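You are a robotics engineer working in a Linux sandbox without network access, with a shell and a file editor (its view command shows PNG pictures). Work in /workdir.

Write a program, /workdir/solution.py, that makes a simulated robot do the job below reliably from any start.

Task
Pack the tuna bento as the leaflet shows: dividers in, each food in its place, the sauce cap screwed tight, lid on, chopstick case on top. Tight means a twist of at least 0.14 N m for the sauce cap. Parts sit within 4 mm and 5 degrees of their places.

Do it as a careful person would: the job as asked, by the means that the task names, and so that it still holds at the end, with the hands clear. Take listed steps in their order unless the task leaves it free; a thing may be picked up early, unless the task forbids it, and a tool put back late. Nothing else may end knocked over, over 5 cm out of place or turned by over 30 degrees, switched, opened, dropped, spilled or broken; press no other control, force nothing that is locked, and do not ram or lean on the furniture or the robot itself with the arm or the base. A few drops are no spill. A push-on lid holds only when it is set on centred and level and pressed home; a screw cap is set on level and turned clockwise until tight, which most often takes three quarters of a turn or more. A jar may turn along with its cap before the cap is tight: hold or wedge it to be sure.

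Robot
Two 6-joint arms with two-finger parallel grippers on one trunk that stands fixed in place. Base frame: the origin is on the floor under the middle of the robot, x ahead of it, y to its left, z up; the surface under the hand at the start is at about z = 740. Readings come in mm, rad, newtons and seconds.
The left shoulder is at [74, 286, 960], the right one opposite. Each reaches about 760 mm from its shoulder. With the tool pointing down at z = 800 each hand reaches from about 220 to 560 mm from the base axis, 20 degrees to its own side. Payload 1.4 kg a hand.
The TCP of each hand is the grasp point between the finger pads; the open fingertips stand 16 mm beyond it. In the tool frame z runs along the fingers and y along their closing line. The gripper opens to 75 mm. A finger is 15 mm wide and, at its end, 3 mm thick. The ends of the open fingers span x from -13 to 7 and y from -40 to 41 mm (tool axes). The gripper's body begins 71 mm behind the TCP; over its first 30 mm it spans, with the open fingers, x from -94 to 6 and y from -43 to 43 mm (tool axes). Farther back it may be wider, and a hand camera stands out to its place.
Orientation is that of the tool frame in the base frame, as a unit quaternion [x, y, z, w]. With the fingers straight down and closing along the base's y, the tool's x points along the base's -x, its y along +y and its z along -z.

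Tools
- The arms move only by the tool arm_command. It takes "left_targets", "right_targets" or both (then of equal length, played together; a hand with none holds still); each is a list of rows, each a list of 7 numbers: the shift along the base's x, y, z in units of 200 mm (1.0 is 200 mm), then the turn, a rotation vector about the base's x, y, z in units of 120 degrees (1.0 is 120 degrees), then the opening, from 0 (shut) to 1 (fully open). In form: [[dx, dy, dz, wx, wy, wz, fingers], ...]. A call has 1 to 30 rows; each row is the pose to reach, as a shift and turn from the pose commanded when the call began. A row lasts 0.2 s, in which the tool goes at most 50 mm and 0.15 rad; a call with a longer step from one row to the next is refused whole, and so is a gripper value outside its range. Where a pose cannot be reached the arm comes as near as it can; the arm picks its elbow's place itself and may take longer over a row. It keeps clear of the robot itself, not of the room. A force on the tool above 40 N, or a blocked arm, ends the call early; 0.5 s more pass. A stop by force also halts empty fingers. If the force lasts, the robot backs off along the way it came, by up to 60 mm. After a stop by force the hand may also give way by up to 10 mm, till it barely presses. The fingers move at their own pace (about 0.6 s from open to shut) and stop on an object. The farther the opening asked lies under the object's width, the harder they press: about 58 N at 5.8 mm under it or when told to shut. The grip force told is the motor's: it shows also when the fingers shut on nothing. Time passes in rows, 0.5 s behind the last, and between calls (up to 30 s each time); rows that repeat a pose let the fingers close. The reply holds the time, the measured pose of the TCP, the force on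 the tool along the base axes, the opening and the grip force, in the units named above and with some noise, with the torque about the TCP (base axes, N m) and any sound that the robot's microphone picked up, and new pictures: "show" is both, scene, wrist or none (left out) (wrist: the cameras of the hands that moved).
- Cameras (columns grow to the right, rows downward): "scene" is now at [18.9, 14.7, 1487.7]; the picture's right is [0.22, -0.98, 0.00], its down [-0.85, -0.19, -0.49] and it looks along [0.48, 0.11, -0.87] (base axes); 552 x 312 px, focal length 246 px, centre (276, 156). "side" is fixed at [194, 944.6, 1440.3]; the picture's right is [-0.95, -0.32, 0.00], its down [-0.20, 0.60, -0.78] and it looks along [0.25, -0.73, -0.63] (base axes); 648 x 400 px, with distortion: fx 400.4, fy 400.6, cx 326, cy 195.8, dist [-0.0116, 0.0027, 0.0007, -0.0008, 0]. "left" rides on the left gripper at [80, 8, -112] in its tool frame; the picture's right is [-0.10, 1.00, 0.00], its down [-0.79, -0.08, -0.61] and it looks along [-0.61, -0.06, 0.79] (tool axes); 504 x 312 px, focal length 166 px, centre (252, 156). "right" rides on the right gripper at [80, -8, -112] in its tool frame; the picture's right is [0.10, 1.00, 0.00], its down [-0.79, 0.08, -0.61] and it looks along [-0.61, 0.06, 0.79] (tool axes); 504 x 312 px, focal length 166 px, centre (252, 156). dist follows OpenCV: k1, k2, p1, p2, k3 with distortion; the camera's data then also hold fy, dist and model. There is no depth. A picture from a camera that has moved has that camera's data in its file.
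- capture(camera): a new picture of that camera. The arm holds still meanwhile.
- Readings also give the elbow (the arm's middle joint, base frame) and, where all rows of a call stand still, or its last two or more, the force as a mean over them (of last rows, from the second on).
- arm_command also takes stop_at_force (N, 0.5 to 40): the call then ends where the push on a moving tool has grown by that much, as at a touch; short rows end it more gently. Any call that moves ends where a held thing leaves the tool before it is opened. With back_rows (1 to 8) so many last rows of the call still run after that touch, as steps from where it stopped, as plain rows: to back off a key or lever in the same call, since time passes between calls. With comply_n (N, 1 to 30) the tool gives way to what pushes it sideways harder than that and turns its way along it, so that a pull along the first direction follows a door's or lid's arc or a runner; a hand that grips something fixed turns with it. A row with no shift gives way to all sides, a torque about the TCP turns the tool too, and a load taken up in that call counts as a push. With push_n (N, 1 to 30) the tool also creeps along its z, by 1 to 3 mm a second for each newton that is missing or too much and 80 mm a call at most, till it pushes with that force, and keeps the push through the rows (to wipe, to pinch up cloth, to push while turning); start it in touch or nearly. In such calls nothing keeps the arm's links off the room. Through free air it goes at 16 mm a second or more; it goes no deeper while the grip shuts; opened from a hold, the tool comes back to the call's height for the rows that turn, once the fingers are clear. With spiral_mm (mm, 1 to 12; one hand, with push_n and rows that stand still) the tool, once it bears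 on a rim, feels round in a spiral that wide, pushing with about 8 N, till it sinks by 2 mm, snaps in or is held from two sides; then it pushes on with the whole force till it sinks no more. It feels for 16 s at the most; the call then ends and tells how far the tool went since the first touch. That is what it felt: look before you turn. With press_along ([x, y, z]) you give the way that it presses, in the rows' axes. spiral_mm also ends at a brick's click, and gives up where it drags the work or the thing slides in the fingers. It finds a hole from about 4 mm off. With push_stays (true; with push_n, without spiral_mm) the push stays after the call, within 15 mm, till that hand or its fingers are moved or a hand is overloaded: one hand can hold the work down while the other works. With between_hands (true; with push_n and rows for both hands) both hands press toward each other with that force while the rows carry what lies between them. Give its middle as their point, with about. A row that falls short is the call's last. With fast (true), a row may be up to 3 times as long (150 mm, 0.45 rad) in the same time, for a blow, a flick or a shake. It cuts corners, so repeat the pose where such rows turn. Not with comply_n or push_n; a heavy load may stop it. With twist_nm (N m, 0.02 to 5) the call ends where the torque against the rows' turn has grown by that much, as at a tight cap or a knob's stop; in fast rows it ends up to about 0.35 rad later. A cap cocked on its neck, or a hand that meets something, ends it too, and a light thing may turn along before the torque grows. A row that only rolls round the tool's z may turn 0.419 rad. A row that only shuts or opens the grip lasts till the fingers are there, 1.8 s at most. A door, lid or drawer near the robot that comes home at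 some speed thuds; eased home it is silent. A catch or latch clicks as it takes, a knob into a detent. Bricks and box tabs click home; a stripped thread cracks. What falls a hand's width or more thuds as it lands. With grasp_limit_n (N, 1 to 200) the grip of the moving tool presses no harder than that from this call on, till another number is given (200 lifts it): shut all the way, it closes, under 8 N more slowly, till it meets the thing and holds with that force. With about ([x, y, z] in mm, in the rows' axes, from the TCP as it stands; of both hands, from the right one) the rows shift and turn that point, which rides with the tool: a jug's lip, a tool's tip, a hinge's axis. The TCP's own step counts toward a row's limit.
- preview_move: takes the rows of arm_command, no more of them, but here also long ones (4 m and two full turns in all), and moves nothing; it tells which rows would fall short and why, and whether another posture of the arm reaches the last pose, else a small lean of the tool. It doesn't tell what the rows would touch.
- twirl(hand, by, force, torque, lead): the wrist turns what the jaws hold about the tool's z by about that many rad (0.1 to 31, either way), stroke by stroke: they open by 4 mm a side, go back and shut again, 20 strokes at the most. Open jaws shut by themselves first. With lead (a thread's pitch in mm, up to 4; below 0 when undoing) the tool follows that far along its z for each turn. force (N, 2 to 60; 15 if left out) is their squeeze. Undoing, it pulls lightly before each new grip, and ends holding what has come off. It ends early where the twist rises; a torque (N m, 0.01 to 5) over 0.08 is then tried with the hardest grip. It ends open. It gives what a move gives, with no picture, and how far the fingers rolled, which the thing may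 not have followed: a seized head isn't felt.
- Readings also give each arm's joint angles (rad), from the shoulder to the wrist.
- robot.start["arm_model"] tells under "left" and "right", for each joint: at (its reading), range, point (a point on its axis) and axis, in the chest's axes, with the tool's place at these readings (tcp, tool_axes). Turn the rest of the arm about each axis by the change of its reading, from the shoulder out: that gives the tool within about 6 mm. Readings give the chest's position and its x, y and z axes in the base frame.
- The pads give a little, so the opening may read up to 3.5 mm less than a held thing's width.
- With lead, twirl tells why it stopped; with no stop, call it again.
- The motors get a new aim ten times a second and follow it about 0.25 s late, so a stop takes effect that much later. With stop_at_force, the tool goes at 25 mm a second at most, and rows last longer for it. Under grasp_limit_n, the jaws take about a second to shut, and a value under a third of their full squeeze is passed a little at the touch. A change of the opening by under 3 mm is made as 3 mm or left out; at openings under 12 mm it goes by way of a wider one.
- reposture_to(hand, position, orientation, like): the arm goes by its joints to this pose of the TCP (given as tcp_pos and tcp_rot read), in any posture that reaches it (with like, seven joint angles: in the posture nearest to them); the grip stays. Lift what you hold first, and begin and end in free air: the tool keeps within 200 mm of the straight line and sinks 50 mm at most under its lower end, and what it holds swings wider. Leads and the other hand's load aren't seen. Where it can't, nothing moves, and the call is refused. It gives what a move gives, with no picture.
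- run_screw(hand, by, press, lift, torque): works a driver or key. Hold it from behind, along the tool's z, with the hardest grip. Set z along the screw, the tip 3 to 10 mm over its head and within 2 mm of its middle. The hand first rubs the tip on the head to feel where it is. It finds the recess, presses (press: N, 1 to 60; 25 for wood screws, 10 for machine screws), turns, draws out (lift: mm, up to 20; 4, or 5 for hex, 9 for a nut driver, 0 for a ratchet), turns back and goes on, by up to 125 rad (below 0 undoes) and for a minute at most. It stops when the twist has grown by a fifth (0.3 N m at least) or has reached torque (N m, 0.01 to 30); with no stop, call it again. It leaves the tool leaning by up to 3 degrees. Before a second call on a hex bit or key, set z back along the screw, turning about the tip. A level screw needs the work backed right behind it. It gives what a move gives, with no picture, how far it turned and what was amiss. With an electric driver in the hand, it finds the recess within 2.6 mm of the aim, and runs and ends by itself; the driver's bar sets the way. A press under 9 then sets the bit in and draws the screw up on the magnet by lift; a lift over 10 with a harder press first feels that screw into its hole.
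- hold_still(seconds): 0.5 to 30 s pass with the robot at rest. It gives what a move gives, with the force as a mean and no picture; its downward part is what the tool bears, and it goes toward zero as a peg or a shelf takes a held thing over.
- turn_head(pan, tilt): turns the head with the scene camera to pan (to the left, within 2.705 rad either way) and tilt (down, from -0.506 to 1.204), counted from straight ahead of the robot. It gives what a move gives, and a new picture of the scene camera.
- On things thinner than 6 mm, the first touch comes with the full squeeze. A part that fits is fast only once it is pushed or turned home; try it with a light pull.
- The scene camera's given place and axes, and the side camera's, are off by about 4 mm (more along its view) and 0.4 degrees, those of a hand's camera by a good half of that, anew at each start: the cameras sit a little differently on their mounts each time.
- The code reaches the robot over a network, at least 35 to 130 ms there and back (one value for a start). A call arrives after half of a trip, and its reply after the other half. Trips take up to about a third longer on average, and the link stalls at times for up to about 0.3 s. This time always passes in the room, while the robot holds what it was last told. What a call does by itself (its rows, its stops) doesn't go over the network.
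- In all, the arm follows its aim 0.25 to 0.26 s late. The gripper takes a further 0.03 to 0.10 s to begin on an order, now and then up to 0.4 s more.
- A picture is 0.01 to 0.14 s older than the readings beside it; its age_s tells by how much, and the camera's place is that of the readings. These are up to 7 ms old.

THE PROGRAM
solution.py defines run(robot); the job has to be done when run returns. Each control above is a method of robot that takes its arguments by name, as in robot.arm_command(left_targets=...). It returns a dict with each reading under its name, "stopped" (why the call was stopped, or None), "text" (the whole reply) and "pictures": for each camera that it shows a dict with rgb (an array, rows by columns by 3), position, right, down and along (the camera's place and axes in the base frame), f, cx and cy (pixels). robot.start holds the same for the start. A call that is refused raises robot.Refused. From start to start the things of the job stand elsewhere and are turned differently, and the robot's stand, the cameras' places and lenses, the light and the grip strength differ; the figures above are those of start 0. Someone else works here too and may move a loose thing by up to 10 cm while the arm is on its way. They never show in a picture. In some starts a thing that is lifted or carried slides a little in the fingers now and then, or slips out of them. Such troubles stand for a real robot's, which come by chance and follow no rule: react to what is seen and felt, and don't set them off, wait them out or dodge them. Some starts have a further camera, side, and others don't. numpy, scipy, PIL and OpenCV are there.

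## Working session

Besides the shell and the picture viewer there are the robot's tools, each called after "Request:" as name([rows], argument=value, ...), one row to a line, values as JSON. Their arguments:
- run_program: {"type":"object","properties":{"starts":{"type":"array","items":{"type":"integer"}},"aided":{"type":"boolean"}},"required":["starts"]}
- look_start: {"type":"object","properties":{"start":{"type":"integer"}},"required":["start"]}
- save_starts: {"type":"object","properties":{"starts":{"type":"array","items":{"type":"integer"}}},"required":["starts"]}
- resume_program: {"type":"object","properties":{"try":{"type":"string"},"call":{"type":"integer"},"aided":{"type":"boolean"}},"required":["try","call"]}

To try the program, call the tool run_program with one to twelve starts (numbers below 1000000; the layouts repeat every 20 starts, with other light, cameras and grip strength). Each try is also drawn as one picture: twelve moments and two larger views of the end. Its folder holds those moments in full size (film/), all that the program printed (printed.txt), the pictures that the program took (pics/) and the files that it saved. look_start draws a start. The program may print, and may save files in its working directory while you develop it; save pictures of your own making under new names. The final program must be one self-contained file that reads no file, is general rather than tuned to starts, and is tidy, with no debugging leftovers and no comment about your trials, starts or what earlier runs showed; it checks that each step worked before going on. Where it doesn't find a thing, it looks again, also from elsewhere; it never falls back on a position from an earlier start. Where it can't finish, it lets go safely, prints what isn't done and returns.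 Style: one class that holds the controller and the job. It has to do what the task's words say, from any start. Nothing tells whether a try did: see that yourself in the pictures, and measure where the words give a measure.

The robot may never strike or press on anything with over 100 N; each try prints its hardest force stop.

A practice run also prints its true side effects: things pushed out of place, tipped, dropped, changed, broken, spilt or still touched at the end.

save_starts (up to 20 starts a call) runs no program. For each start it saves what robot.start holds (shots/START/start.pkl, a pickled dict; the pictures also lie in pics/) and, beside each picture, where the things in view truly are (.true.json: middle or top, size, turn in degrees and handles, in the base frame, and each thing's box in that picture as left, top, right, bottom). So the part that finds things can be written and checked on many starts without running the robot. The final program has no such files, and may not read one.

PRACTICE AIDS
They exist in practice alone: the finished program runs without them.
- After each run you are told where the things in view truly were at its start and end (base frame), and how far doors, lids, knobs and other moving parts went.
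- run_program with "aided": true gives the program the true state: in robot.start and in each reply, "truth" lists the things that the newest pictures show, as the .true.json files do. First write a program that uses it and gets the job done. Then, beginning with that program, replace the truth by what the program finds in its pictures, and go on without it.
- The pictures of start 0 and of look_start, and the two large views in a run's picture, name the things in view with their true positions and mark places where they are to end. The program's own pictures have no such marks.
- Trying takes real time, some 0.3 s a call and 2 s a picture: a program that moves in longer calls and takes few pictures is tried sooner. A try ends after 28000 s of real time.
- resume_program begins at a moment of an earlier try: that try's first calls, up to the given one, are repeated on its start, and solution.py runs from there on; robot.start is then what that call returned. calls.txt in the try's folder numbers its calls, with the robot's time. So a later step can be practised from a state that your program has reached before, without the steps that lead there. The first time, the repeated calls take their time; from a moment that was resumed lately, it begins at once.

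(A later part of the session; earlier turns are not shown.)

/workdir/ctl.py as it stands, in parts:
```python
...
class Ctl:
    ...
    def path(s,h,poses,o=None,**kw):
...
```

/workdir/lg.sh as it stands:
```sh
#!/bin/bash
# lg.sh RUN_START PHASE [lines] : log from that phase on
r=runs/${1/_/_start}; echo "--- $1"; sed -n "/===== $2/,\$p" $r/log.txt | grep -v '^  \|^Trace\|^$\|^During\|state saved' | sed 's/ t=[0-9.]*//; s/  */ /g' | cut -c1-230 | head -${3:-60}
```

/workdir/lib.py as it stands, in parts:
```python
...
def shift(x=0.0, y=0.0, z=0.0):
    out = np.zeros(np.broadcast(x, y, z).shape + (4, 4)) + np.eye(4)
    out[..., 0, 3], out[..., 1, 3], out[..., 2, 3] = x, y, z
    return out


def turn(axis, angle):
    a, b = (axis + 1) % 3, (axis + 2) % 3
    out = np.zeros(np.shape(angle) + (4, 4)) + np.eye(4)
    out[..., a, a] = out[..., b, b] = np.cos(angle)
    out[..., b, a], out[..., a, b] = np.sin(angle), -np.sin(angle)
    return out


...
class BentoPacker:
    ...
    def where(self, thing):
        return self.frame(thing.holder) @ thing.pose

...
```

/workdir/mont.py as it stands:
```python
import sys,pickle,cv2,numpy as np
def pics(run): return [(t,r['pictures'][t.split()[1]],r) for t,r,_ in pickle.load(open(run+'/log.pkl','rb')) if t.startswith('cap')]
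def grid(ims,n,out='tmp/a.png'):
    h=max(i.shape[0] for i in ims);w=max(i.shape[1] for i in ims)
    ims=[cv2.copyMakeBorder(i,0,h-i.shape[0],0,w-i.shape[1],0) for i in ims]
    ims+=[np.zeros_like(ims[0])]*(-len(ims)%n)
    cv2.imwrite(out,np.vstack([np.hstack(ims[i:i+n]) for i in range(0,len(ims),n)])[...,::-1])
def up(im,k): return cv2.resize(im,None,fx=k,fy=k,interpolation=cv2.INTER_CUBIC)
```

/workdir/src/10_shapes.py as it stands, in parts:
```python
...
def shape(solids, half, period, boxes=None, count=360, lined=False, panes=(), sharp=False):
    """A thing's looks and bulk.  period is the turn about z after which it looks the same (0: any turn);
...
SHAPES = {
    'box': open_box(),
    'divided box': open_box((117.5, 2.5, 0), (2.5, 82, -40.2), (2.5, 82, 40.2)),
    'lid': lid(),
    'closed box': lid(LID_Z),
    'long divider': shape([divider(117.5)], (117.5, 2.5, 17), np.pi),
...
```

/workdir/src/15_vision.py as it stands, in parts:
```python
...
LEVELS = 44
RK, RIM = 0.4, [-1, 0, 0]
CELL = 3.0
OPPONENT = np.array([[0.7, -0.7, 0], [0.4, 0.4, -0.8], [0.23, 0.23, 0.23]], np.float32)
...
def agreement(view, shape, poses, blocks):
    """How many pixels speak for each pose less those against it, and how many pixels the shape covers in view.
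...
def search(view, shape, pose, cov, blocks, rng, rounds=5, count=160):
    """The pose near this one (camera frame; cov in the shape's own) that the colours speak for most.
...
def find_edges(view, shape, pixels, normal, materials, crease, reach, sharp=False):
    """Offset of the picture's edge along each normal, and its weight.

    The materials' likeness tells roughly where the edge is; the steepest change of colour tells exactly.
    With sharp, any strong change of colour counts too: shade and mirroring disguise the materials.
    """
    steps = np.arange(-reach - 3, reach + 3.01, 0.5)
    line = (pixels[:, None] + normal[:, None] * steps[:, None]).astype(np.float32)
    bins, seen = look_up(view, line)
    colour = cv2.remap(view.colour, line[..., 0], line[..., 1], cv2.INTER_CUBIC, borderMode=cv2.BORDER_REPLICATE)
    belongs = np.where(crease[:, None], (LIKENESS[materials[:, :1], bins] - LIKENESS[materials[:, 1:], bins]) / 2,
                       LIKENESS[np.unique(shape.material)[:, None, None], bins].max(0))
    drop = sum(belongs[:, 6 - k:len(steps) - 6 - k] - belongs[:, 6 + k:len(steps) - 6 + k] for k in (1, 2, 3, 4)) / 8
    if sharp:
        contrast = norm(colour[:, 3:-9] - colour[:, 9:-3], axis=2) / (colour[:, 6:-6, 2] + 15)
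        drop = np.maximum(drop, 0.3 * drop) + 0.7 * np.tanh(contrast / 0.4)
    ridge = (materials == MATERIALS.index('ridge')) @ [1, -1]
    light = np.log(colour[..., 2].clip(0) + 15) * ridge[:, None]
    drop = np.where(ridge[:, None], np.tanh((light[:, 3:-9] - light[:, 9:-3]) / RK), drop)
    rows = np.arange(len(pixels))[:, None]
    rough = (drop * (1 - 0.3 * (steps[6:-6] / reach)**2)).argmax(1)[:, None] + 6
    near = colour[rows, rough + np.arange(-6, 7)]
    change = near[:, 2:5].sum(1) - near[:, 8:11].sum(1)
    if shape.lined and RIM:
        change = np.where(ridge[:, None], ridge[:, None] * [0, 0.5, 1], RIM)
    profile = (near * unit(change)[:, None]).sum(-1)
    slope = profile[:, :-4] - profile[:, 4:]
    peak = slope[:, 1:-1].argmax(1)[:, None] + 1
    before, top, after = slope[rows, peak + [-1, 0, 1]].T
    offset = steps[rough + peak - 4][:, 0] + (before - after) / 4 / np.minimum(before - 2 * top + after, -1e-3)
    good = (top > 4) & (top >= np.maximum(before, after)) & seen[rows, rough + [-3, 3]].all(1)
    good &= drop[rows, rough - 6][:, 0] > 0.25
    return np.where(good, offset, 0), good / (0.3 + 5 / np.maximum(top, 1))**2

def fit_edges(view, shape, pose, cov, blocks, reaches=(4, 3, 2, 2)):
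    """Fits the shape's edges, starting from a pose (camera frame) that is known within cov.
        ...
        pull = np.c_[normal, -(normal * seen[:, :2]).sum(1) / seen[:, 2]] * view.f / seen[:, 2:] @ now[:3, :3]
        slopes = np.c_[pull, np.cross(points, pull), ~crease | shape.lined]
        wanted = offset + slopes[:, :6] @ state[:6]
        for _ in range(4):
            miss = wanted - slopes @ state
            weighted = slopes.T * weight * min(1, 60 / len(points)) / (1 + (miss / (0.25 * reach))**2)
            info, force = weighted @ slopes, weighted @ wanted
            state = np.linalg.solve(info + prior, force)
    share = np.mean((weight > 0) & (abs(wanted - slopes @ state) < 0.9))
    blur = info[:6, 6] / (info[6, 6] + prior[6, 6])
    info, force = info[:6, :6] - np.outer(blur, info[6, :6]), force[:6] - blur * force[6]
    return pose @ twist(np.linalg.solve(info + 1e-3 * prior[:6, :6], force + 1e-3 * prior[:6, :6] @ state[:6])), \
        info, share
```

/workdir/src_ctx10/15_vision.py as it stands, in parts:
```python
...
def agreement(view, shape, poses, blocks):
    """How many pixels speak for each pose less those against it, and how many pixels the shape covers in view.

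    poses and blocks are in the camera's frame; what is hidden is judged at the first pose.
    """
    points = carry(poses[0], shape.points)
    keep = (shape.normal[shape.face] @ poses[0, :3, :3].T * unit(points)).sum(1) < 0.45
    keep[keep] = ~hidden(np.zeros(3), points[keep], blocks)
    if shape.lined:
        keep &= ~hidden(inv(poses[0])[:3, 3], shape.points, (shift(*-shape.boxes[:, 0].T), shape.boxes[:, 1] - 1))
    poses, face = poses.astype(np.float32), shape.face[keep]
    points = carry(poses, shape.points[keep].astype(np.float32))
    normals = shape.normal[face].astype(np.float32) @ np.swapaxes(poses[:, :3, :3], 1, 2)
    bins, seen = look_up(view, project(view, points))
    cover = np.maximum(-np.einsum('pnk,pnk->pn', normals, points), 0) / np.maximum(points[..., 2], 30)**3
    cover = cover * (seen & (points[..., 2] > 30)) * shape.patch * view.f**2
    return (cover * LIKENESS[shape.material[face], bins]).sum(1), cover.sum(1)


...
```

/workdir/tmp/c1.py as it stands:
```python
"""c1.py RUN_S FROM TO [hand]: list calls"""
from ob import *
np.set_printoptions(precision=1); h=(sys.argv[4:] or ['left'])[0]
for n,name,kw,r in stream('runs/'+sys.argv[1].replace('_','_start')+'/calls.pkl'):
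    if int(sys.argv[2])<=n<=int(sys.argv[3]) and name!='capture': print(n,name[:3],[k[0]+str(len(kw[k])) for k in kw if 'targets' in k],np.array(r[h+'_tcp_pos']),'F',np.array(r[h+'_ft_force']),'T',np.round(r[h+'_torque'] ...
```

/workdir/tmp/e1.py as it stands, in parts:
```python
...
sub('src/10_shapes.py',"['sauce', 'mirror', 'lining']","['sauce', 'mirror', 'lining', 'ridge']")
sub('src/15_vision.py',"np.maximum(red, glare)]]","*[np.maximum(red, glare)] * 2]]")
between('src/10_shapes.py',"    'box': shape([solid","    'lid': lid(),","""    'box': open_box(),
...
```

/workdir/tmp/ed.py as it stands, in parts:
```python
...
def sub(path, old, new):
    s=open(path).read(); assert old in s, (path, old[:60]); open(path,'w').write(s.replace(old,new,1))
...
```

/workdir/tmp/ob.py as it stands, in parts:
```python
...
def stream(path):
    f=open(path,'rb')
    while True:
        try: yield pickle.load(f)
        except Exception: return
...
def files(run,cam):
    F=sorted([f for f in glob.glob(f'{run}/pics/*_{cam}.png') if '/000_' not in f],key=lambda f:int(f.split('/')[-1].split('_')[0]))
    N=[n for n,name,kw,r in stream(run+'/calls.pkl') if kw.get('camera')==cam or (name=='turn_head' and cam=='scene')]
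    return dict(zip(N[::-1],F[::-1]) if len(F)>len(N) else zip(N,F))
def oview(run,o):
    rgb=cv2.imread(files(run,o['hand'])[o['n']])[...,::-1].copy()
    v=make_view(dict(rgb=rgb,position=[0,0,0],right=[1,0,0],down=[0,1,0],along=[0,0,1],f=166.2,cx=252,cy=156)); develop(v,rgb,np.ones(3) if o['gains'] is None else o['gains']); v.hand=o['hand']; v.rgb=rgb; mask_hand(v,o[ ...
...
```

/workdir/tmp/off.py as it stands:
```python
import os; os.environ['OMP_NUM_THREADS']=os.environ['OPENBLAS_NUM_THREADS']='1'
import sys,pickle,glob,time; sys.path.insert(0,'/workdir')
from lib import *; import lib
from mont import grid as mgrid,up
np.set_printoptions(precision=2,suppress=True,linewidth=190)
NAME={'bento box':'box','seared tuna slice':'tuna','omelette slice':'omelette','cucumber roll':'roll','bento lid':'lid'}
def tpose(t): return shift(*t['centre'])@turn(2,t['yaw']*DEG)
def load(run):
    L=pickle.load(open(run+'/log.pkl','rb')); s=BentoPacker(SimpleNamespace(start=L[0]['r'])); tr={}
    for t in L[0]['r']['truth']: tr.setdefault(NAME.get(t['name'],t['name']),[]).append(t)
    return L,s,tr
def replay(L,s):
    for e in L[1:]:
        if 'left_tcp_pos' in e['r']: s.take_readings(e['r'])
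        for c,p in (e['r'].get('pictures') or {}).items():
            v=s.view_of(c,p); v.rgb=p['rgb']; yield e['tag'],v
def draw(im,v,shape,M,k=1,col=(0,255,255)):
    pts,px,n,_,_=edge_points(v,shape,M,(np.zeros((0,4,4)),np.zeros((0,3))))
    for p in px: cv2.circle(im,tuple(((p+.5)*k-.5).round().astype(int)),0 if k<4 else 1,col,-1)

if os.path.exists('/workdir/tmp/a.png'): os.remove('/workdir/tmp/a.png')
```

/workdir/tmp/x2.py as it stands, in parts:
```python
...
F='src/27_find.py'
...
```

```bash
cd /workdir && cat tmp/v1.py tmp/o1.py && python tmp/o1.py 031_6 box 0 40; python tmp/v1.py 031_6:5:box 031_6:7:box 031_6:9:box 031_6:11:box
```

```text
"""v1.py RUN:N[:kind] ... -> observation overlays (raw | overlay)"""
from ob import *
ims=[]; raw='-r' in sys.argv; crop=next((int(a[2:]) for a in sys.argv if a[:2]=='-c'),None); k=next((int(a[2:]) for a in sys.argv if a[:2]=='-k'),1)
for a in sys.argv[1:]:
    if a[0]=='-': continue
    r,n,*kind=a.split(':'); run=rundir(r.replace('_','_start')) if not os.path.exists('runs/'+r.replace('_','_start')) else 'runs/'+r.replace('_','_start')
    O=[o for o in stream(run+'/obs.pkl') if o['n']==int(n) and(not kind or kind[0] in o['kind'])]
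    if not O: print('none',a); O=[o for o in stream(run+'/obs.pkl') if o['n']<=int(n)]
    ims.append(show(run,O[-1],k,crop,() if raw else('M0','M1')))
w=max(1,1600//ims[0].shape[1])
while len(ims)%w and len(ims)>w: ims.append(ims[0]*0)
cv2.imwrite('tmp/a.png',np.vstack([np.hstack(ims[j:j+w]) for j in range(0,len(ims),w)])[...,::-1])
"""o1.py RUN_START kind FROM TO -> list observations"""
from ob import *
np.set_printoptions(precision=1)
U=np.array([1,1,1,57.3,57.3,57.3])
for o in stream('runs/'+sys.argv[1].replace('_','_start')+'/obs.pkl'):
    if sys.argv[2] in o['kind'] and int(sys.argv[3])<=o['n']<=int(sys.argv[4]): print(o['n'],o['kind'][:5],o['held'] or '-','%.2f %.2f'%o['stats'],'' if o['ok'] else 'FAIL',str(untwist(inv(o['M0'])@o['M1'])*U).replace('  ',' '),'sd',str(np.sqrt(np.diag(o['cov']))*U).replace('  ',' '))
7 box - 0.54 0.68  [ 16.6 21.3 -23.9  1.5  1.2 -1.3] sd [27.2 23. 20.9 3.1 3.5 3.5]
9 box - -0.09 0.91 FAIL [ 0. 0. -0. 0. 0. 0.] sd [5.5 6.6 8.6 1.3 0.7 0.7]
11 box - 0.19 0.93 FAIL [ 0. 0. -0. 0. 0. 0.] sd [5.4 6.2 7.8 1.3 0.7 0.6]
13 box - 0.34 0.68 FAIL [ 0. 0. 0. 0. -0. -0.] sd [7. 5.8 6.3 1.3 0.8 0.6]
15 box - 0.30 0.97 FAIL [ 0. 0. -0. -0. 0. -0.] sd [6.1 8. 8.1 0.9 0.8 0.7]
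17 box - 0.08 0.93  [-19.1 -20.7  7.9  2.3  1.9  0.8] sd [6.8 7.1 6.4 1.3 0.9 0.6]
19 box - 0.49 0.79 FAIL [ 0. 0. 0. 0. -0. 0.] sd [3.8 4.3 3.4 0.6 0.4 0.4]
21 box - -0.03 0.89 FAIL [ 0. 0. 0. 0. -0. 0.] sd [3.9 3.1 5.4 0.5 0.5 0.4]
23 box - 0.45 0.79 FAIL [-0. 0. -0. 0. 0. -0.] sd [3.7 4.6 3.4 0.6 0.5 0.4]
25 box - 0.49 0.81 FAIL [ 0. 0. -0. 0. -0. -0.] sd [3.5 4.2 3.4 0.6 0.4 0.4]
27 box - 0.63 0.88 FAIL [0. 0. 0. 0. 0. 0.] sd [3.6 4.3 3.3 0.6 0.4 0.4]
29 box - 0.44 0.93 FAIL [ 0. -0. -0. -0. 0. -0.] sd [3.9 4.7 3.7 0.7 0.5 0.4]
31 box - 0.34 0.81 FAIL [ 0. 0. 0. -0. 0. -0.] sd [3.9 4.8 3.6 0.6 0.5 0.4]
33 box - 0.56 0.76 FAIL [ 0. 0. 0. 0. -0. -0.] sd [4. 4.6 3.4 0.6 0.5 0.4]
none 031_6:5:boxTraceback (most recent call last):
  File "/workdir/tmp/v1.py", line 9, in <module>
    ims.append(show(run,O[-1],k,crop,() if raw else('M0','M1')))
                        ~^^^^
IndexError: list index out of range
```

```bash
cd /workdir && python tmp/v1.py 031_6:7:box 031_6:9:box 031_6:11:box
```

```text
(no output)
```

View /workdir/tmp/a.png

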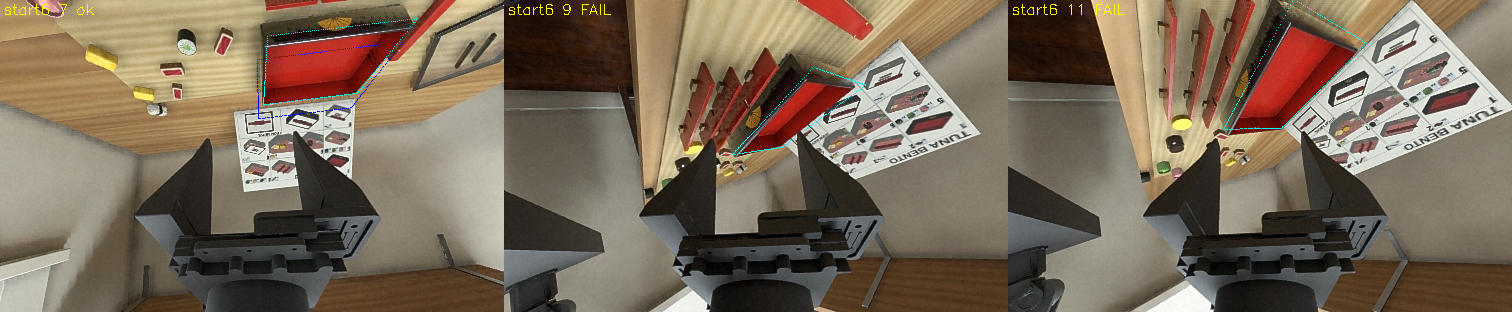

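```bash
cd /workdir && ./lg.sh 031_4 dividers 22; ./lg.sh 031_1 cap 22; ./lg.sh 031_0 case 24; python tmp/o1.py 031_4 "" 127 168
```

```text
--- 031_4
[127] ===== dividers
[127] PICK long divider left [346.3 16.1 766.4] tilt 0 tool tilt 0 askew 0 open 25/5 cost 0.0/0.0 -> [462.2 268.4 776.7] yaw 89 tilt 0
[137] grasp miss [ 1.2 -0.6 0.8 0.2 0.2 -0.1] width 4.3 force 50.6
[163] height 32.8 [ 0.5 -1.3 32.1 -0.7 -0.3 0. ] [ 0.2 -1.3 5.6]
[164] arm_command axes: [[1.0, 0.0, 0.0002], [0.0, 1.0, 0.0002], [-0.0002, -0.0002, 1.0]]
head pan, tilt: [0.099, 1.052]
[165] height 28.9 [ 0.5 -1.9 28.5 -1.6 0.1 -0.1] [-1.8 -1.7 9.6]
placing the long divider: the long divider does not go in
[165] setback 1
[179] height 32.3 [ 1.8 -0.3 30.8 -0.2 -0.7 -0.2] [-0. -0.8 5.3]
[180] arm_command axes: [[1.0, 0.0, 0.0002], [0.0, 1.0, 0.0001], [-0.0002, -0.0001, 1.0]]
head pan, tilt: [0.099, 1.052]
[181] height 33.0 [ 2.7 -0.8 29.9 -2.9 -1.4 -0.6] [-0.9 -0.9 9.7]
placing the long divider: the long divider does not go in
[181] setback 2
[196] height 35.3 [ 1.5 -0.6 32.8 -0.3 -1.2 -0.4] [ 0.1 -1.4 5.9]
[197] arm_command axes: [[1.0, 0.0, 0.0002], [0.0, 1.0, 0.0001], [-0.0002, -0.0001, 1.0]]
head pan, tilt: [0.099, 1.052]
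[198] height 34.8 [ 2. -0.3 31.1 -2.8 -1.7 -1.2] [-0.6 -0.8 9.7]
placing the long divider: the long divider does not go in
[198] setback 3
RuntimeError: the long divider does not go in
--- 031_1
[823] ===== cap
[823] PICK cap left [441.9 -39. 755. ] tilt 0 tool tilt 0 askew 0 open 59/39 cost 0.4/0.4 -> [491. 394.6 793.3] yaw -133 tilt 0
[833] grasp miss [ 0. 0.2 0.1 -0. -0.4 0.1] width 38.1 force 42.6
[837] see box FAILED 0.12 0.46
[839] see box FAILED 0.15 0.45
[844] see box FAILED 0.07 0.45
[847] see box FAILED 0.12 0.49
[852] see box FAILED 0.11 0.41
[853] see box FAILED 0.15 0.43
[853] see box FAILED 0.16 0.45
cap: the cap slipped out of the fingers
[868] setback 1
[873] see cap box FAILED 0.36 0.31
[873] see cap box FAILED 0.15 0.43
[873] see cap box FAILED 0.59 0.00
[873] look for cap [491.9 392.2 754.8] 30 from 869 ok 0.71 0.41 0.00 tilt 55
cap: no hand can take the cap
[873] setback 2
[877] see cap box FAILED 0.19 0.23
[877] see cap box FAILED 0.63 0.20
[877] look for cap [512.2 419. 773.6] 30 from 873 ok 0.97 0.39 0.34 tilt 11
cap: no hand can take the cap
--- 031_0
[1278] ===== case
[1278] PICK case left [306.7 307.7 759.2] tilt 0 tool tilt 0 askew 0 open 42/22 cost 0.5/0.6 -> [508.9 284.8 817.7] yaw 88 tilt 0
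[1286] grasp miss [ 0. -1.6 1.2 0.3 -0.1 -0. ] width 21.3 force 22.3
[1306] height 9.8 [-1.2 0.6 7.1 0. -1.6 0.1] [-7.2 0.5 0.5]
placing the case: the case does not go in between the rails
[1306] setback 1
[1325] height 10.5 [-1.3 0.6 6.9 0. -2.1 0.1] [-6.3 0.2 1.1]
placing the case: the case does not go in between the rails
[1325] setback 2
[1337] height 11.0 [-0.4 0.7 7.3 -0.1 -2.1 -0.1] [-9.4 0.5 1. ]
placing the case: the case does not go in between the rails
[1337] setback 3
RuntimeError: the case does not go in between the rails
KeyError: 'too many setbacks'
127 box - 0.80 0.95  [-1.6 0.9 -2.6 0.4 0.6 -0.2] sd [8.3 8.5 1.5 0.4 0.3 2.3]
129 long  - 0.80 0.74  [-1.2 -0.7 0.5 -0.1 0.2 -0. ] sd [1.5 1.5 1.2 0.3 0.3 0.3]
131 long  - 0.80 0.67  [ 0. -0.9 0.3 -0.  0.1 0. ] sd [1. 1. 1.2 0.3 0.3 0.2]
134 long  - 0.74 0.62  [-0.5 0.  0.2 0.  0.1 -0. ] sd [0.7 0.7 1.1 0.3 0.2 0.1]
136 long  - 0.69 0.62  [-1.1 -0.7 0.5 -0.1 0.1 0. ] sd [0.9 0.9 1.2 0.3 0.3 0.1]
139 long  left 0.50 0.74  [-0.1 -0.2 0.2 0.4 0.6 0.2] sd [1. 0.5 1.6 0.5 0.7 0.2]
141 box - 0.69 0.71  [ 2.  1.9 -1.2 0.2 -0.1 -0. ] sd [1.9 2.1 1.3 0.4 0.3 0.4]
143 box - 0.68 0.70  [ 0.1 0.8 -0.3 0.  0. -0.1] sd [0.5 1.2 1. 0.3 0.2 0.2]
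146 box - 0.66 0.69  [-0.  0.2 -0.2 0. -0. -0. ] sd [0.5 0.5 0.6 0.2 0.2 0.1]
148 box - 0.65 0.72  [-0.1 0.1 -0.5 0.1 0. -0. ] sd [0.5 1. 0.8 0.3 0.2 0.1]
155 box - 0.64 0.72  [-0.1 0.6 -0.1 0.1 -0. -0. ] sd [0.3 0.7 0.7 0.2 0.1 0.1]
158 box - 0.66 0.73  [-0. -0.1 -0.  0. -0.  0. ] sd [0.2 0.2 0.5 0.2 0.1 0.1]
161 box - 0.64 0.74  [-0. 0. -0. 0. -0. -0.] sd [0.2 0.3 0.4 0.2 0.1 0.1]
163 box - 0.68 0.70  [-0.2 0.1 -0.2 0.  0. -0. ] sd [0.4 0.9 0.6 0.3 0.1 0.1]
165 box - 0.64 0.68  [ 0.5 0.5 -0.5 0.1 -0.1 0.1] sd [1.6 1.8 0.7 0.3 0.1 0.9]
```

```bash
cd /workdir && cat > tmp/v4.py <<'EOF'
"""v4.py [-kK] [-cX,Y,W,H] RUN_S:N[:cam] ... -> raw pictures, zoomed"""
from ob import *
k=next((float(a[2:]) for a in sys.argv if a[:2]=='-k'),1); c=next(([int(x) for x in a[2:].split(',')] for a in sys.argv if a[:2]=='-c'),[0,0,504,312]); ims=[]
for a in sys.argv[1:]:
    if a[0]=='-': continue
    r,n,*cam=a.split(':'); F=files('runs/'+r.replace('_','_start'),(cam or ['left'])[0]); n=max(m for m in F if m<=int(n))
    im=cv2.resize(cv2.imread(F[n])[c[1]:c[1]+c[3],c[0]:c[0]+c[2]],None,fx=k,fy=k,interpolation=cv2.INTER_CUBIC); cv2.putText(im,f'{r} {n}',(3,14),0,.5,(0,255,255),1); ims.append(im)
w=min(len(ims),max(1,1620//ims[0].shape[1]))
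while len(ims)%w: ims.append(ims[0]*0)
cv2.imwrite('tmp/a.png',np.vstack([np.hstack(ims[j:j+w]) for j in range(0,len(ims),w)]))
EOF
python tmp/v4.py -k2 -c50,0,400,230 031_4:163 031_4:196 031_0:1306 031_0:1337; grep -n "spiral\|felt\|sank\|sink" runs/031_start4/log.txt | cut -c1-300 | head -4; sed -n '/^\[164\]/,/^\[165\]/p' runs/031_start4/log.txt | head -8 | cut -c1-300; python tmp/c1.py 031_0 1297 1306
```

```text
[164] t=364.2 arm_command  axes: [[1.0, 0.0, 0.0002], [0.0, 1.0, 0.0002], [-0.0002, -0.0002, 1.0]]
head pan, tilt: [0.099, 1.052]
[165] t=364  height 28.9 [ 0.5 -1.9 28.5 -1.6  0.1 -0.1] [-1.8 -1.7  9.6]
1298 arm ['l3'] [504.4 235.1 846.6] F [ 0.7  1.5 -3.2] T [-0.11, -0.03, 0.04] w 21.3 q6 -1.36
1299 arm ['l3'] [506.5 234.5 847.6] F [ 0.  -0.4 -3.9] T [-0.09, 0.06, 0.06] w 21.3 q6 -1.36
1300 arm ['l1'] [507.1 234.1 847.8] F [ 1.4  0.3 -1.9] T [-0.02, 0.04, 0.04] w 21.3 q6 -1.36
1302 arm ['l6'] [506.5 236.3 838.1] F [-1.2  0.6  4.2] T [0.07, 0.07, 0.08] w 21.3 q6 -1.36
1303 arm ['l5'] [502.2 236.1 836.8] F [ 7.3 -1.4 -1.7] T [0.04, 0.06, -0.02] w 21.3 q6 -1.36
1304 arm ['l23'] [505.6 235.5 833.4] F [-8.9  1.8 -0.7] T [0.09, -0.02, 0.02] w 21.3 q6 -1.37
1305 arm ['l4'] [507.3 235.  831.3] F [-5.2  0.   1. ] T [0.16, 0.01, 0.07] w 21.3 q6 -1.37
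```

View /workdir/tmp/a.png

```text
The path /workdir/tmp/a.png does not exist. Please provide a valid path.
```

```bash
cd /workdir && sed -i "/os.remove('\/workdir\/tmp\/a.png')/d" tmp/off.py; python tmp/v4.py -k2 -c50,0,400,230 031_4:163 031_4:196 031_0:1306 031_0:1337; python - <<'EOF'
import sys; sys.path.insert(0,'tmp')
from ob import *
for n,name,kw,r in stream('runs/031_start4/calls.pkl'):
    if n in (164,180): print([ (k,v) for k,v in r.items() if not k.startswith(('left_','right_','chest','head','text'))], r['text'][:300])
EOF
```

```text
[('stopped', None), ('t', 364.2), ("left joints allow a turn about the tool's z of", [0.349, -3.665]), ('the left tool went since the first touch', [0.3, 0.2, -2.1])] t: 364.2
left_tcp_pos: [459.6, 307.1, 815.9]
left_tcp_rot: [0.733, 0.681, -0.008, -0.001]
left_ft_force: [-7.3, -1.6, 9.3]
left_mean force: [-1.84, -1.7, 9.6]
left_torque: [0.18, -0.05, 0.08]
left_width: 4.1
left_grip_force: 50.2
left_joint angles: [0.087, 0.635, 0.0, 1.651, 0.866, 1.56, -1.555]
lef
[('stopped', None), ('t', 401.3), ("left joints allow a turn about the tool's z of", [0.349, -3.84]), ('the left tool went since the first touch', [-0.3, 0.0, -0.1])] t: 401.3
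left_tcp_pos: [458.1, 309.4, 815.7]
left_tcp_rot: [0.74, 0.673, 0.011, 0.013]
left_ft_force: [-6.9, -0.1, 9.9]
left_mean force: [-0.94, -0.88, 9.68]
left_torque: [-0.03, -0.06, -0.04]
left_width: 4.1
left_grip_force: 49.8
left_joint angles: [0.086, 0.59, 0.0, 1.73, 0.785, 1.569, -1.58]
left
```

View /workdir/tmp/a.png

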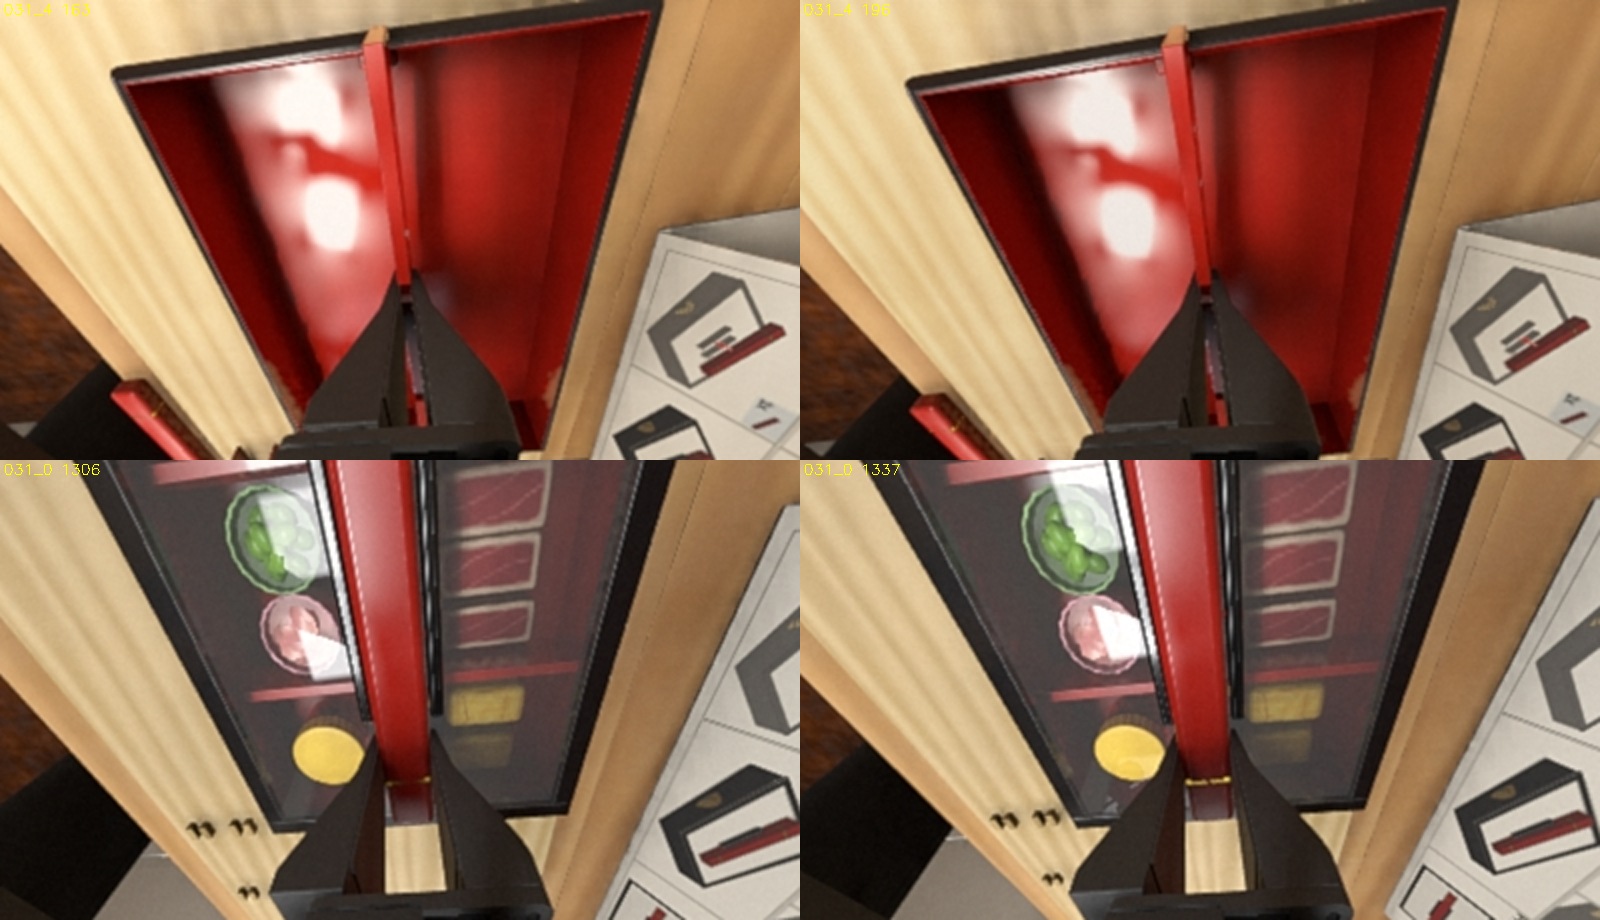

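```bash
cd /workdir && python tmp/v4.py -k2 -c120,40,270,190 031_1:837 031_1:847 031_1:853 031_1:860 031_1:867 031_1:871 031_1:873 031_1:875 031_1:877; python tmp/c1.py 031_1 845 869; python tmp/o1.py 031_1 "cap" 833 868
```

```text
845 arm ['l3'] [500.7 391.5 832.2] F [ 0.3 -0.1  1. ] T [-0.1, 0.03, 0.07] w 38.1 q6 1.86
846 arm ['l3'] [501.2 390.  832.6] F [ 0.4 -0.1  2.1] T [0.04, 0.09, 0.1] w 38.1 q6 1.85
848 arm ['l3'] [504.  383.4 832.8] F [1.8 0.4 1.7] T [0.08, 0.14, 0.08] w 38.1 q6 1.85
849 arm ['l3'] [500.6 384.8 831.6] F [-2.3 -0.8  0.6] T [-0.03, -0.06, -0.05] w 38.1 q6 1.86
850 arm ['l3'] [502.5 384.4 831.9] F [0.7 1.2 1.1] T [0.05, 0.1, -0.08] w 38.1 q6 1.86
851 arm ['l3'] [502.  386.1 832.5] F [-0.4 -0.5  0.6] T [0.04, 0.09, 0.09] w 38.1 q6 1.85
854 arm ['l3'] [501.7 387.7 820.2] F [0.5 0.2 2.1] T [-0.06, 0.04, -0.08] w 38.1 q6 1.86
855 arm ['l3'] [502.9 384.5 818.6] F [2.5 1.4 1.6] T [-0.05, 0.02, -0.11] w 38.1 q6 1.86
857 arm ['l5'] [503.7 387.3 813.1] F [-0.3  0.   8.3] T [0.07, 0.25, 0.06] w 38.1 q6 1.85
858 arm ['l30'] [507.9 386.4 811.8] F [7.9 0.3 3.7] T [-0.12, 0.15, 0.07] w 38.1 q6 -0.84
859 arm ['l12'] [509.  382.4 813.1] F [ 6.1 -1.3  3.7] T [-0.12, 0.07, 0.05] w 38.1 q6 -1.84
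860 arm ['l4'] [502.4 389.8 813.6] F [-0.1 -0.9 -2.4] T [-0.03, -0.04, 0.08] w 38.1 q6 -1.84
862 arm ['l3'] [501.5 389.7 813.8] F [-2.4 -0.4 -1.9] T [0.0, -0.05, 0.05] w 48.8 q6 -1.84
863 arm ['l30'] [500.4 387.9 826.7] F [10.3  4.3 -0.8] T [0.04, 0.06, -0.04] w 48.8 q6 0.86
864 arm ['l12'] [504.4 388.  830. ] F [ 7.5  2.6 -1.1] T [-0.02, 0.06, -0.12] w 48.8 q6 1.85
865 arm ['l4'] [505.7 387.9 811.6] F [-0.4  0.9  2.8] T [-0.02, 0.02, -0.07] w 48.8 q6 1.85
866 arm ['l3'] [502.9 387.9 808.3] F [0.9 0.7 1.7] T [-0.06, 0.07, 0.06] w 48.8 q6 1.82
867 arm ['l1'] [502.8 387.9 808.4] F [0.4 0.  1. ] T [-0.02, 0.05, 0.01] w 48.8 q6 1.82
868 arm ['l3'] [502.8 387.9 808.3] F [-0.2  1.   1. ] T [-0.09, -0.02, 0.02] w 0.0 q6 1.82
869 arm ['l7'] [502.3 387.6 866. ] F [ 0.8  0.5 -3.7] T [-0.01, -0.05, -0.01] w 0.0 q6 1.82
835 cap left 0.99 1.00  [-0.1 0.2 -0.  0.5 0. -0. ] sd [0.8 1.2 1.5 3.1 2.1 0.1]
837 cap left 0.73 0.97  [-0.1 -0.1 -0.2 -0.1 0.1 -0. ] sd [0.6 0.8 1.6 2.9 1.9 0.1]
839 cap left 0.74 0.99  [-0.  0. -0.  0.2 -0.1 -0. ] sd [0.5 0.7 1.4 2.5 1.7 0.1]
844 cap left 0.78 0.99  [-0.  0.  0.  0.2 -0.1 -0. ] sd [0.4 0.6 1.3 2.4 1.6 0.1]
847 cap left 0.79 1.00  [-0.  0. -0.  0.2 -0.1 -0. ] sd [0.4 0.6 1.3 2.2 1.6 0.1]
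852 cap left 0.76 1.00  [-0. -0.  0.  0.1 -0.1 -0. ] sd [0.4 0.6 1.3 2.2 1.5 0.1]
853 cap left 0.75 1.00  [-0. -0.  0.  0.1 -0.1 -0. ] sd [0.4 0.6 1.3 2.1 1.5 0.1]
856 cap left 0.74 0.91  [ 0.1 0.2 -0.3 0.4 -0.3 0. ] sd [0.4 0.6 1.3 2. 1.4 0.1]
861 cap left 0.94 0.87  [-0. -0.2 0.3 0.3 -0.2 0. ] sd [0.5 0.8 1.6 2.6 1.8 0.1]
```

View /workdir/tmp/a.png

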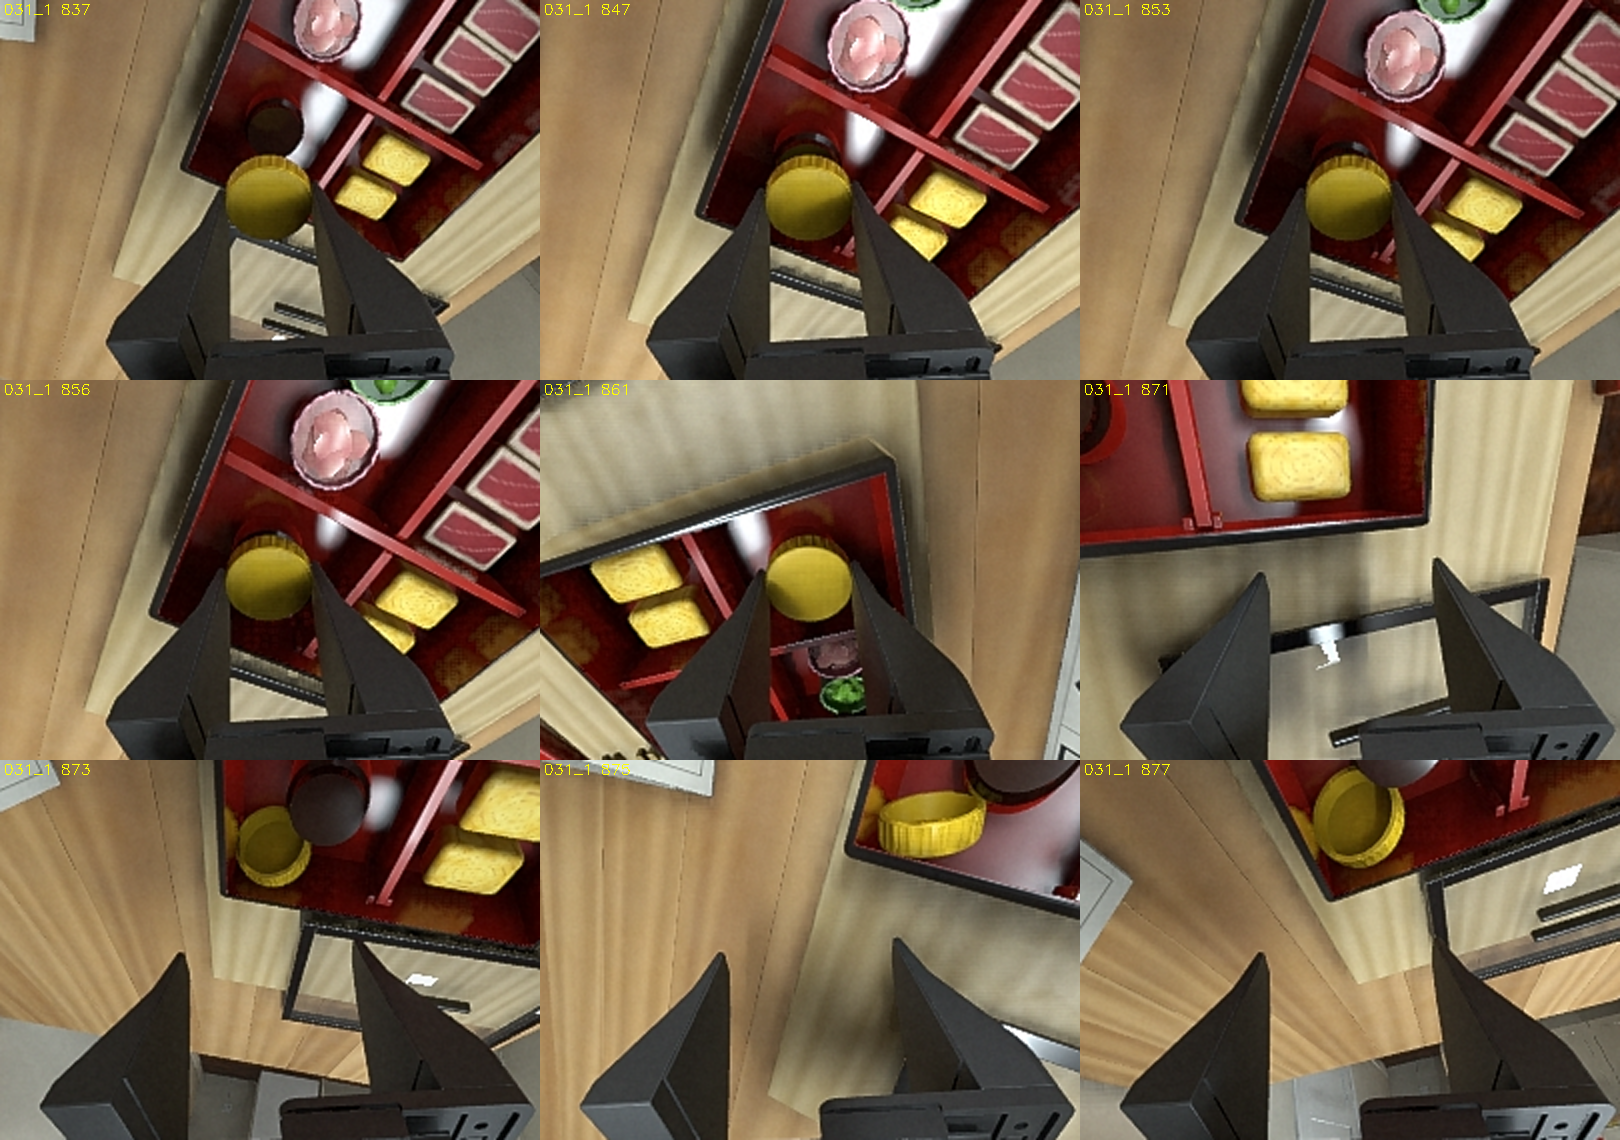

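```bash
cd /workdir && cat > tmp/k1.py <<'EOF'
from ob import *
np.set_printoptions(precision=1)
for run in sorted(glob.glob(f'runs/{sys.argv[1]}*start*')):
    if not os.path.exists(run+'/obs.pkl'): continue
    O=list(stream(run+'/obs.pkl')); B={o['n']:o['M1'] for o in O if o['kind'] in('box','divided box')}; out=[]
    for o in O:
        if o['kind']=='cap' and o['n'] in B:
            P=inv(B[o['n']])@o['M1']
            if P[2,3]<24: out.append(f"{o['n']}:{abs(P[0,3]):.0f},{abs(P[1,3]):.0f},{P[2,3]:.1f}")
    if out: print(run[5:],' '.join(out))
EOF
python tmp/k1.py 0
```

```text
028_start19 77:357,173,-25.6 77:357,173,-26.7
029_start12 223:83,43,22.9 226:84,44,22.9 231:85,30,18.9 241:84,24,12.3 257:82,21,12.5
029_start16 87:278,205,-32.8 87:278,206,-27.2 87:278,206,-27.8 291:329,32,-21.6 322:82,45,20.6 327:82,44,12.3 340:86,45,13.4 353:84,43,11.7
029_start18 215:79,43,21.3 218:78,44,22.3 221:80,44,22.7 226:81,44,13.9 226:82,46,18.0 236:81,46,14.2 252:80,44,12.0
030_start9 79:313,274,-23.9 79:312,275,-24.3 79:312,275,-24.6
031_start0 1127:83,43,20.1 1132:85,45,14.6 1142:85,46,13.7 1156:86,45,12.4
031_start1 861:80,45,17.0
031_start3 1334:81,42,21.8 1338:80,45,21.8 1344:80,43,21.7 1349:83,41,14.3 1361:83,41,14.4 1376:84,41,12.4
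```

```bash
cd /workdir && cat > tmp/e2.py <<'EOF'
from ed import *
sub('src/15_vision.py',"RK, RIM = 0.4, [-1, 0, 0]\n","")
sub('src/15_vision.py',"/ RK)","/ 0.3)")
sub('src/15_vision.py',"""    if shape.lined and RIM:
        change = np.where(ridge[:, None], ridge[:, None] * [0, 0.5, 1], RIM)
""","""    if shape.lined:
        change = np.where(ridge[:, None], ridge[:, None] * [0, 0.5, 1], [-1, 0, 0])
""")
sub('src/15_vision.py',"""shade and mirroring disguise the materials.
""","""shade and mirroring disguise the materials.
    A ridge is lighter than what lies beside it, and a lining begins where the picture turns red.
""")
sub('src/15_vision.py',"""    share = np.mean((weight > 0) & (abs(wanted - slopes @ state) < 0.9))
""","""    hits, across = (weight > 0) & (abs(wanted - slopes @ state) < 0.9), abs(pull[:, 0]) > abs(pull[:, 1])
    share = min([hits.mean()] + [1.4 * hits[some].mean() for some in (across, ~across) if shape.lined and some.sum() > 25])
""")
EOF
cd tmp && python e2.py && cd .. && ./build.sh lib && cat > tmp/i9.py <<'EOF'
from ob import *
import re
rng=np.random.default_rng(0); R=[]
for run in sorted(glob.glob('runs/031_start*')):
    m=re.search(r'\[(\d+)\].*===== fan',open(run+'/log.txt').read())
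    O=[o for o in stream(run+'/obs.pkl') if o['kind']=='box']
    for o in O[20::9]:
        v=oview(run,o); div=bool(m) and o['n']>int(m[1]); sh=SHAPES['divided box' if div else 'box']; out=[]
        for d in ((0,0,0),(rng.choice([-1,1])*rng.uniform(12,70),rng.normal()*2,0),(rng.normal()*2,rng.choice([-1,1])*rng.uniform(12,70),0),(*rng.normal(size=2)*40,rng.normal()*.1)):
            M=o['M0']@shift(d[0],d[1])@turn(2,d[2]); cov=o['cov']+np.diag([25,25,0,0,0,.001])*bool(any(d))
            seen,info,found=fit_edges(v,sh,M,4*cov,o['blocks'],(5,3,2,2)); e=norm((inv(o['M0'])@seen)[:2,3]); a,c=agreement(v,sh,(seen if norm((seen-M)[:3,3])<20 else M)[None],o['blocks'])
            out+=[found*(e>6 or not any(d)),float(a[0]/max(c[0],1))]
        R.append([div]+out)
R=np.array(R)
for div in (0,1):
    A=R[R[:,0]==div]; print(div,len(A))
    for k,name in enumerate(('true','x','y','any')): print(name,'found',np.quantile(A[:,1+2*k],[0,.02,.1,.5,.9,.98,1]),'share',np.quantile(A[:,2+2*k],[0,.1,.5,.9,1]))
EOF
python tmp/i9.py
```

```text
0 28
true found [0.72 0.72 0.73 0.9  0.97 0.98 0.98] share [0.45 0.58 0.63 0.85 0.91]
x found [0.   0.   0.   0.   0.74 0.82 0.82] share [0.12 0.18 0.41 0.68 0.93]
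y found [0.   0.   0.   0.01 0.15 0.49 0.75] share [-0.08  0.01  0.18  0.53  0.81]
any found [0.   0.   0.   0.   0.12 0.22 0.24] share [-0.67 -0.34  0.08  0.52  0.86]
1 54
true found [0.51 0.51 0.63 0.8  0.9  0.93 0.94] share [0.07 0.2  0.44 0.76 0.86]
x found [0.   0.   0.08 0.15 0.33 0.41 0.49] share [-0.7  -0.6   0.14  0.69  0.87]
y found [0.   0.   0.02 0.12 0.32 0.42 0.93] share [-0.56 -0.29 -0.    0.43  0.69]
any found [0.   0.   0.02 0.11 0.28 0.39 0.59] share [-0.76 -0.64 -0.11  0.37  0.75]
```

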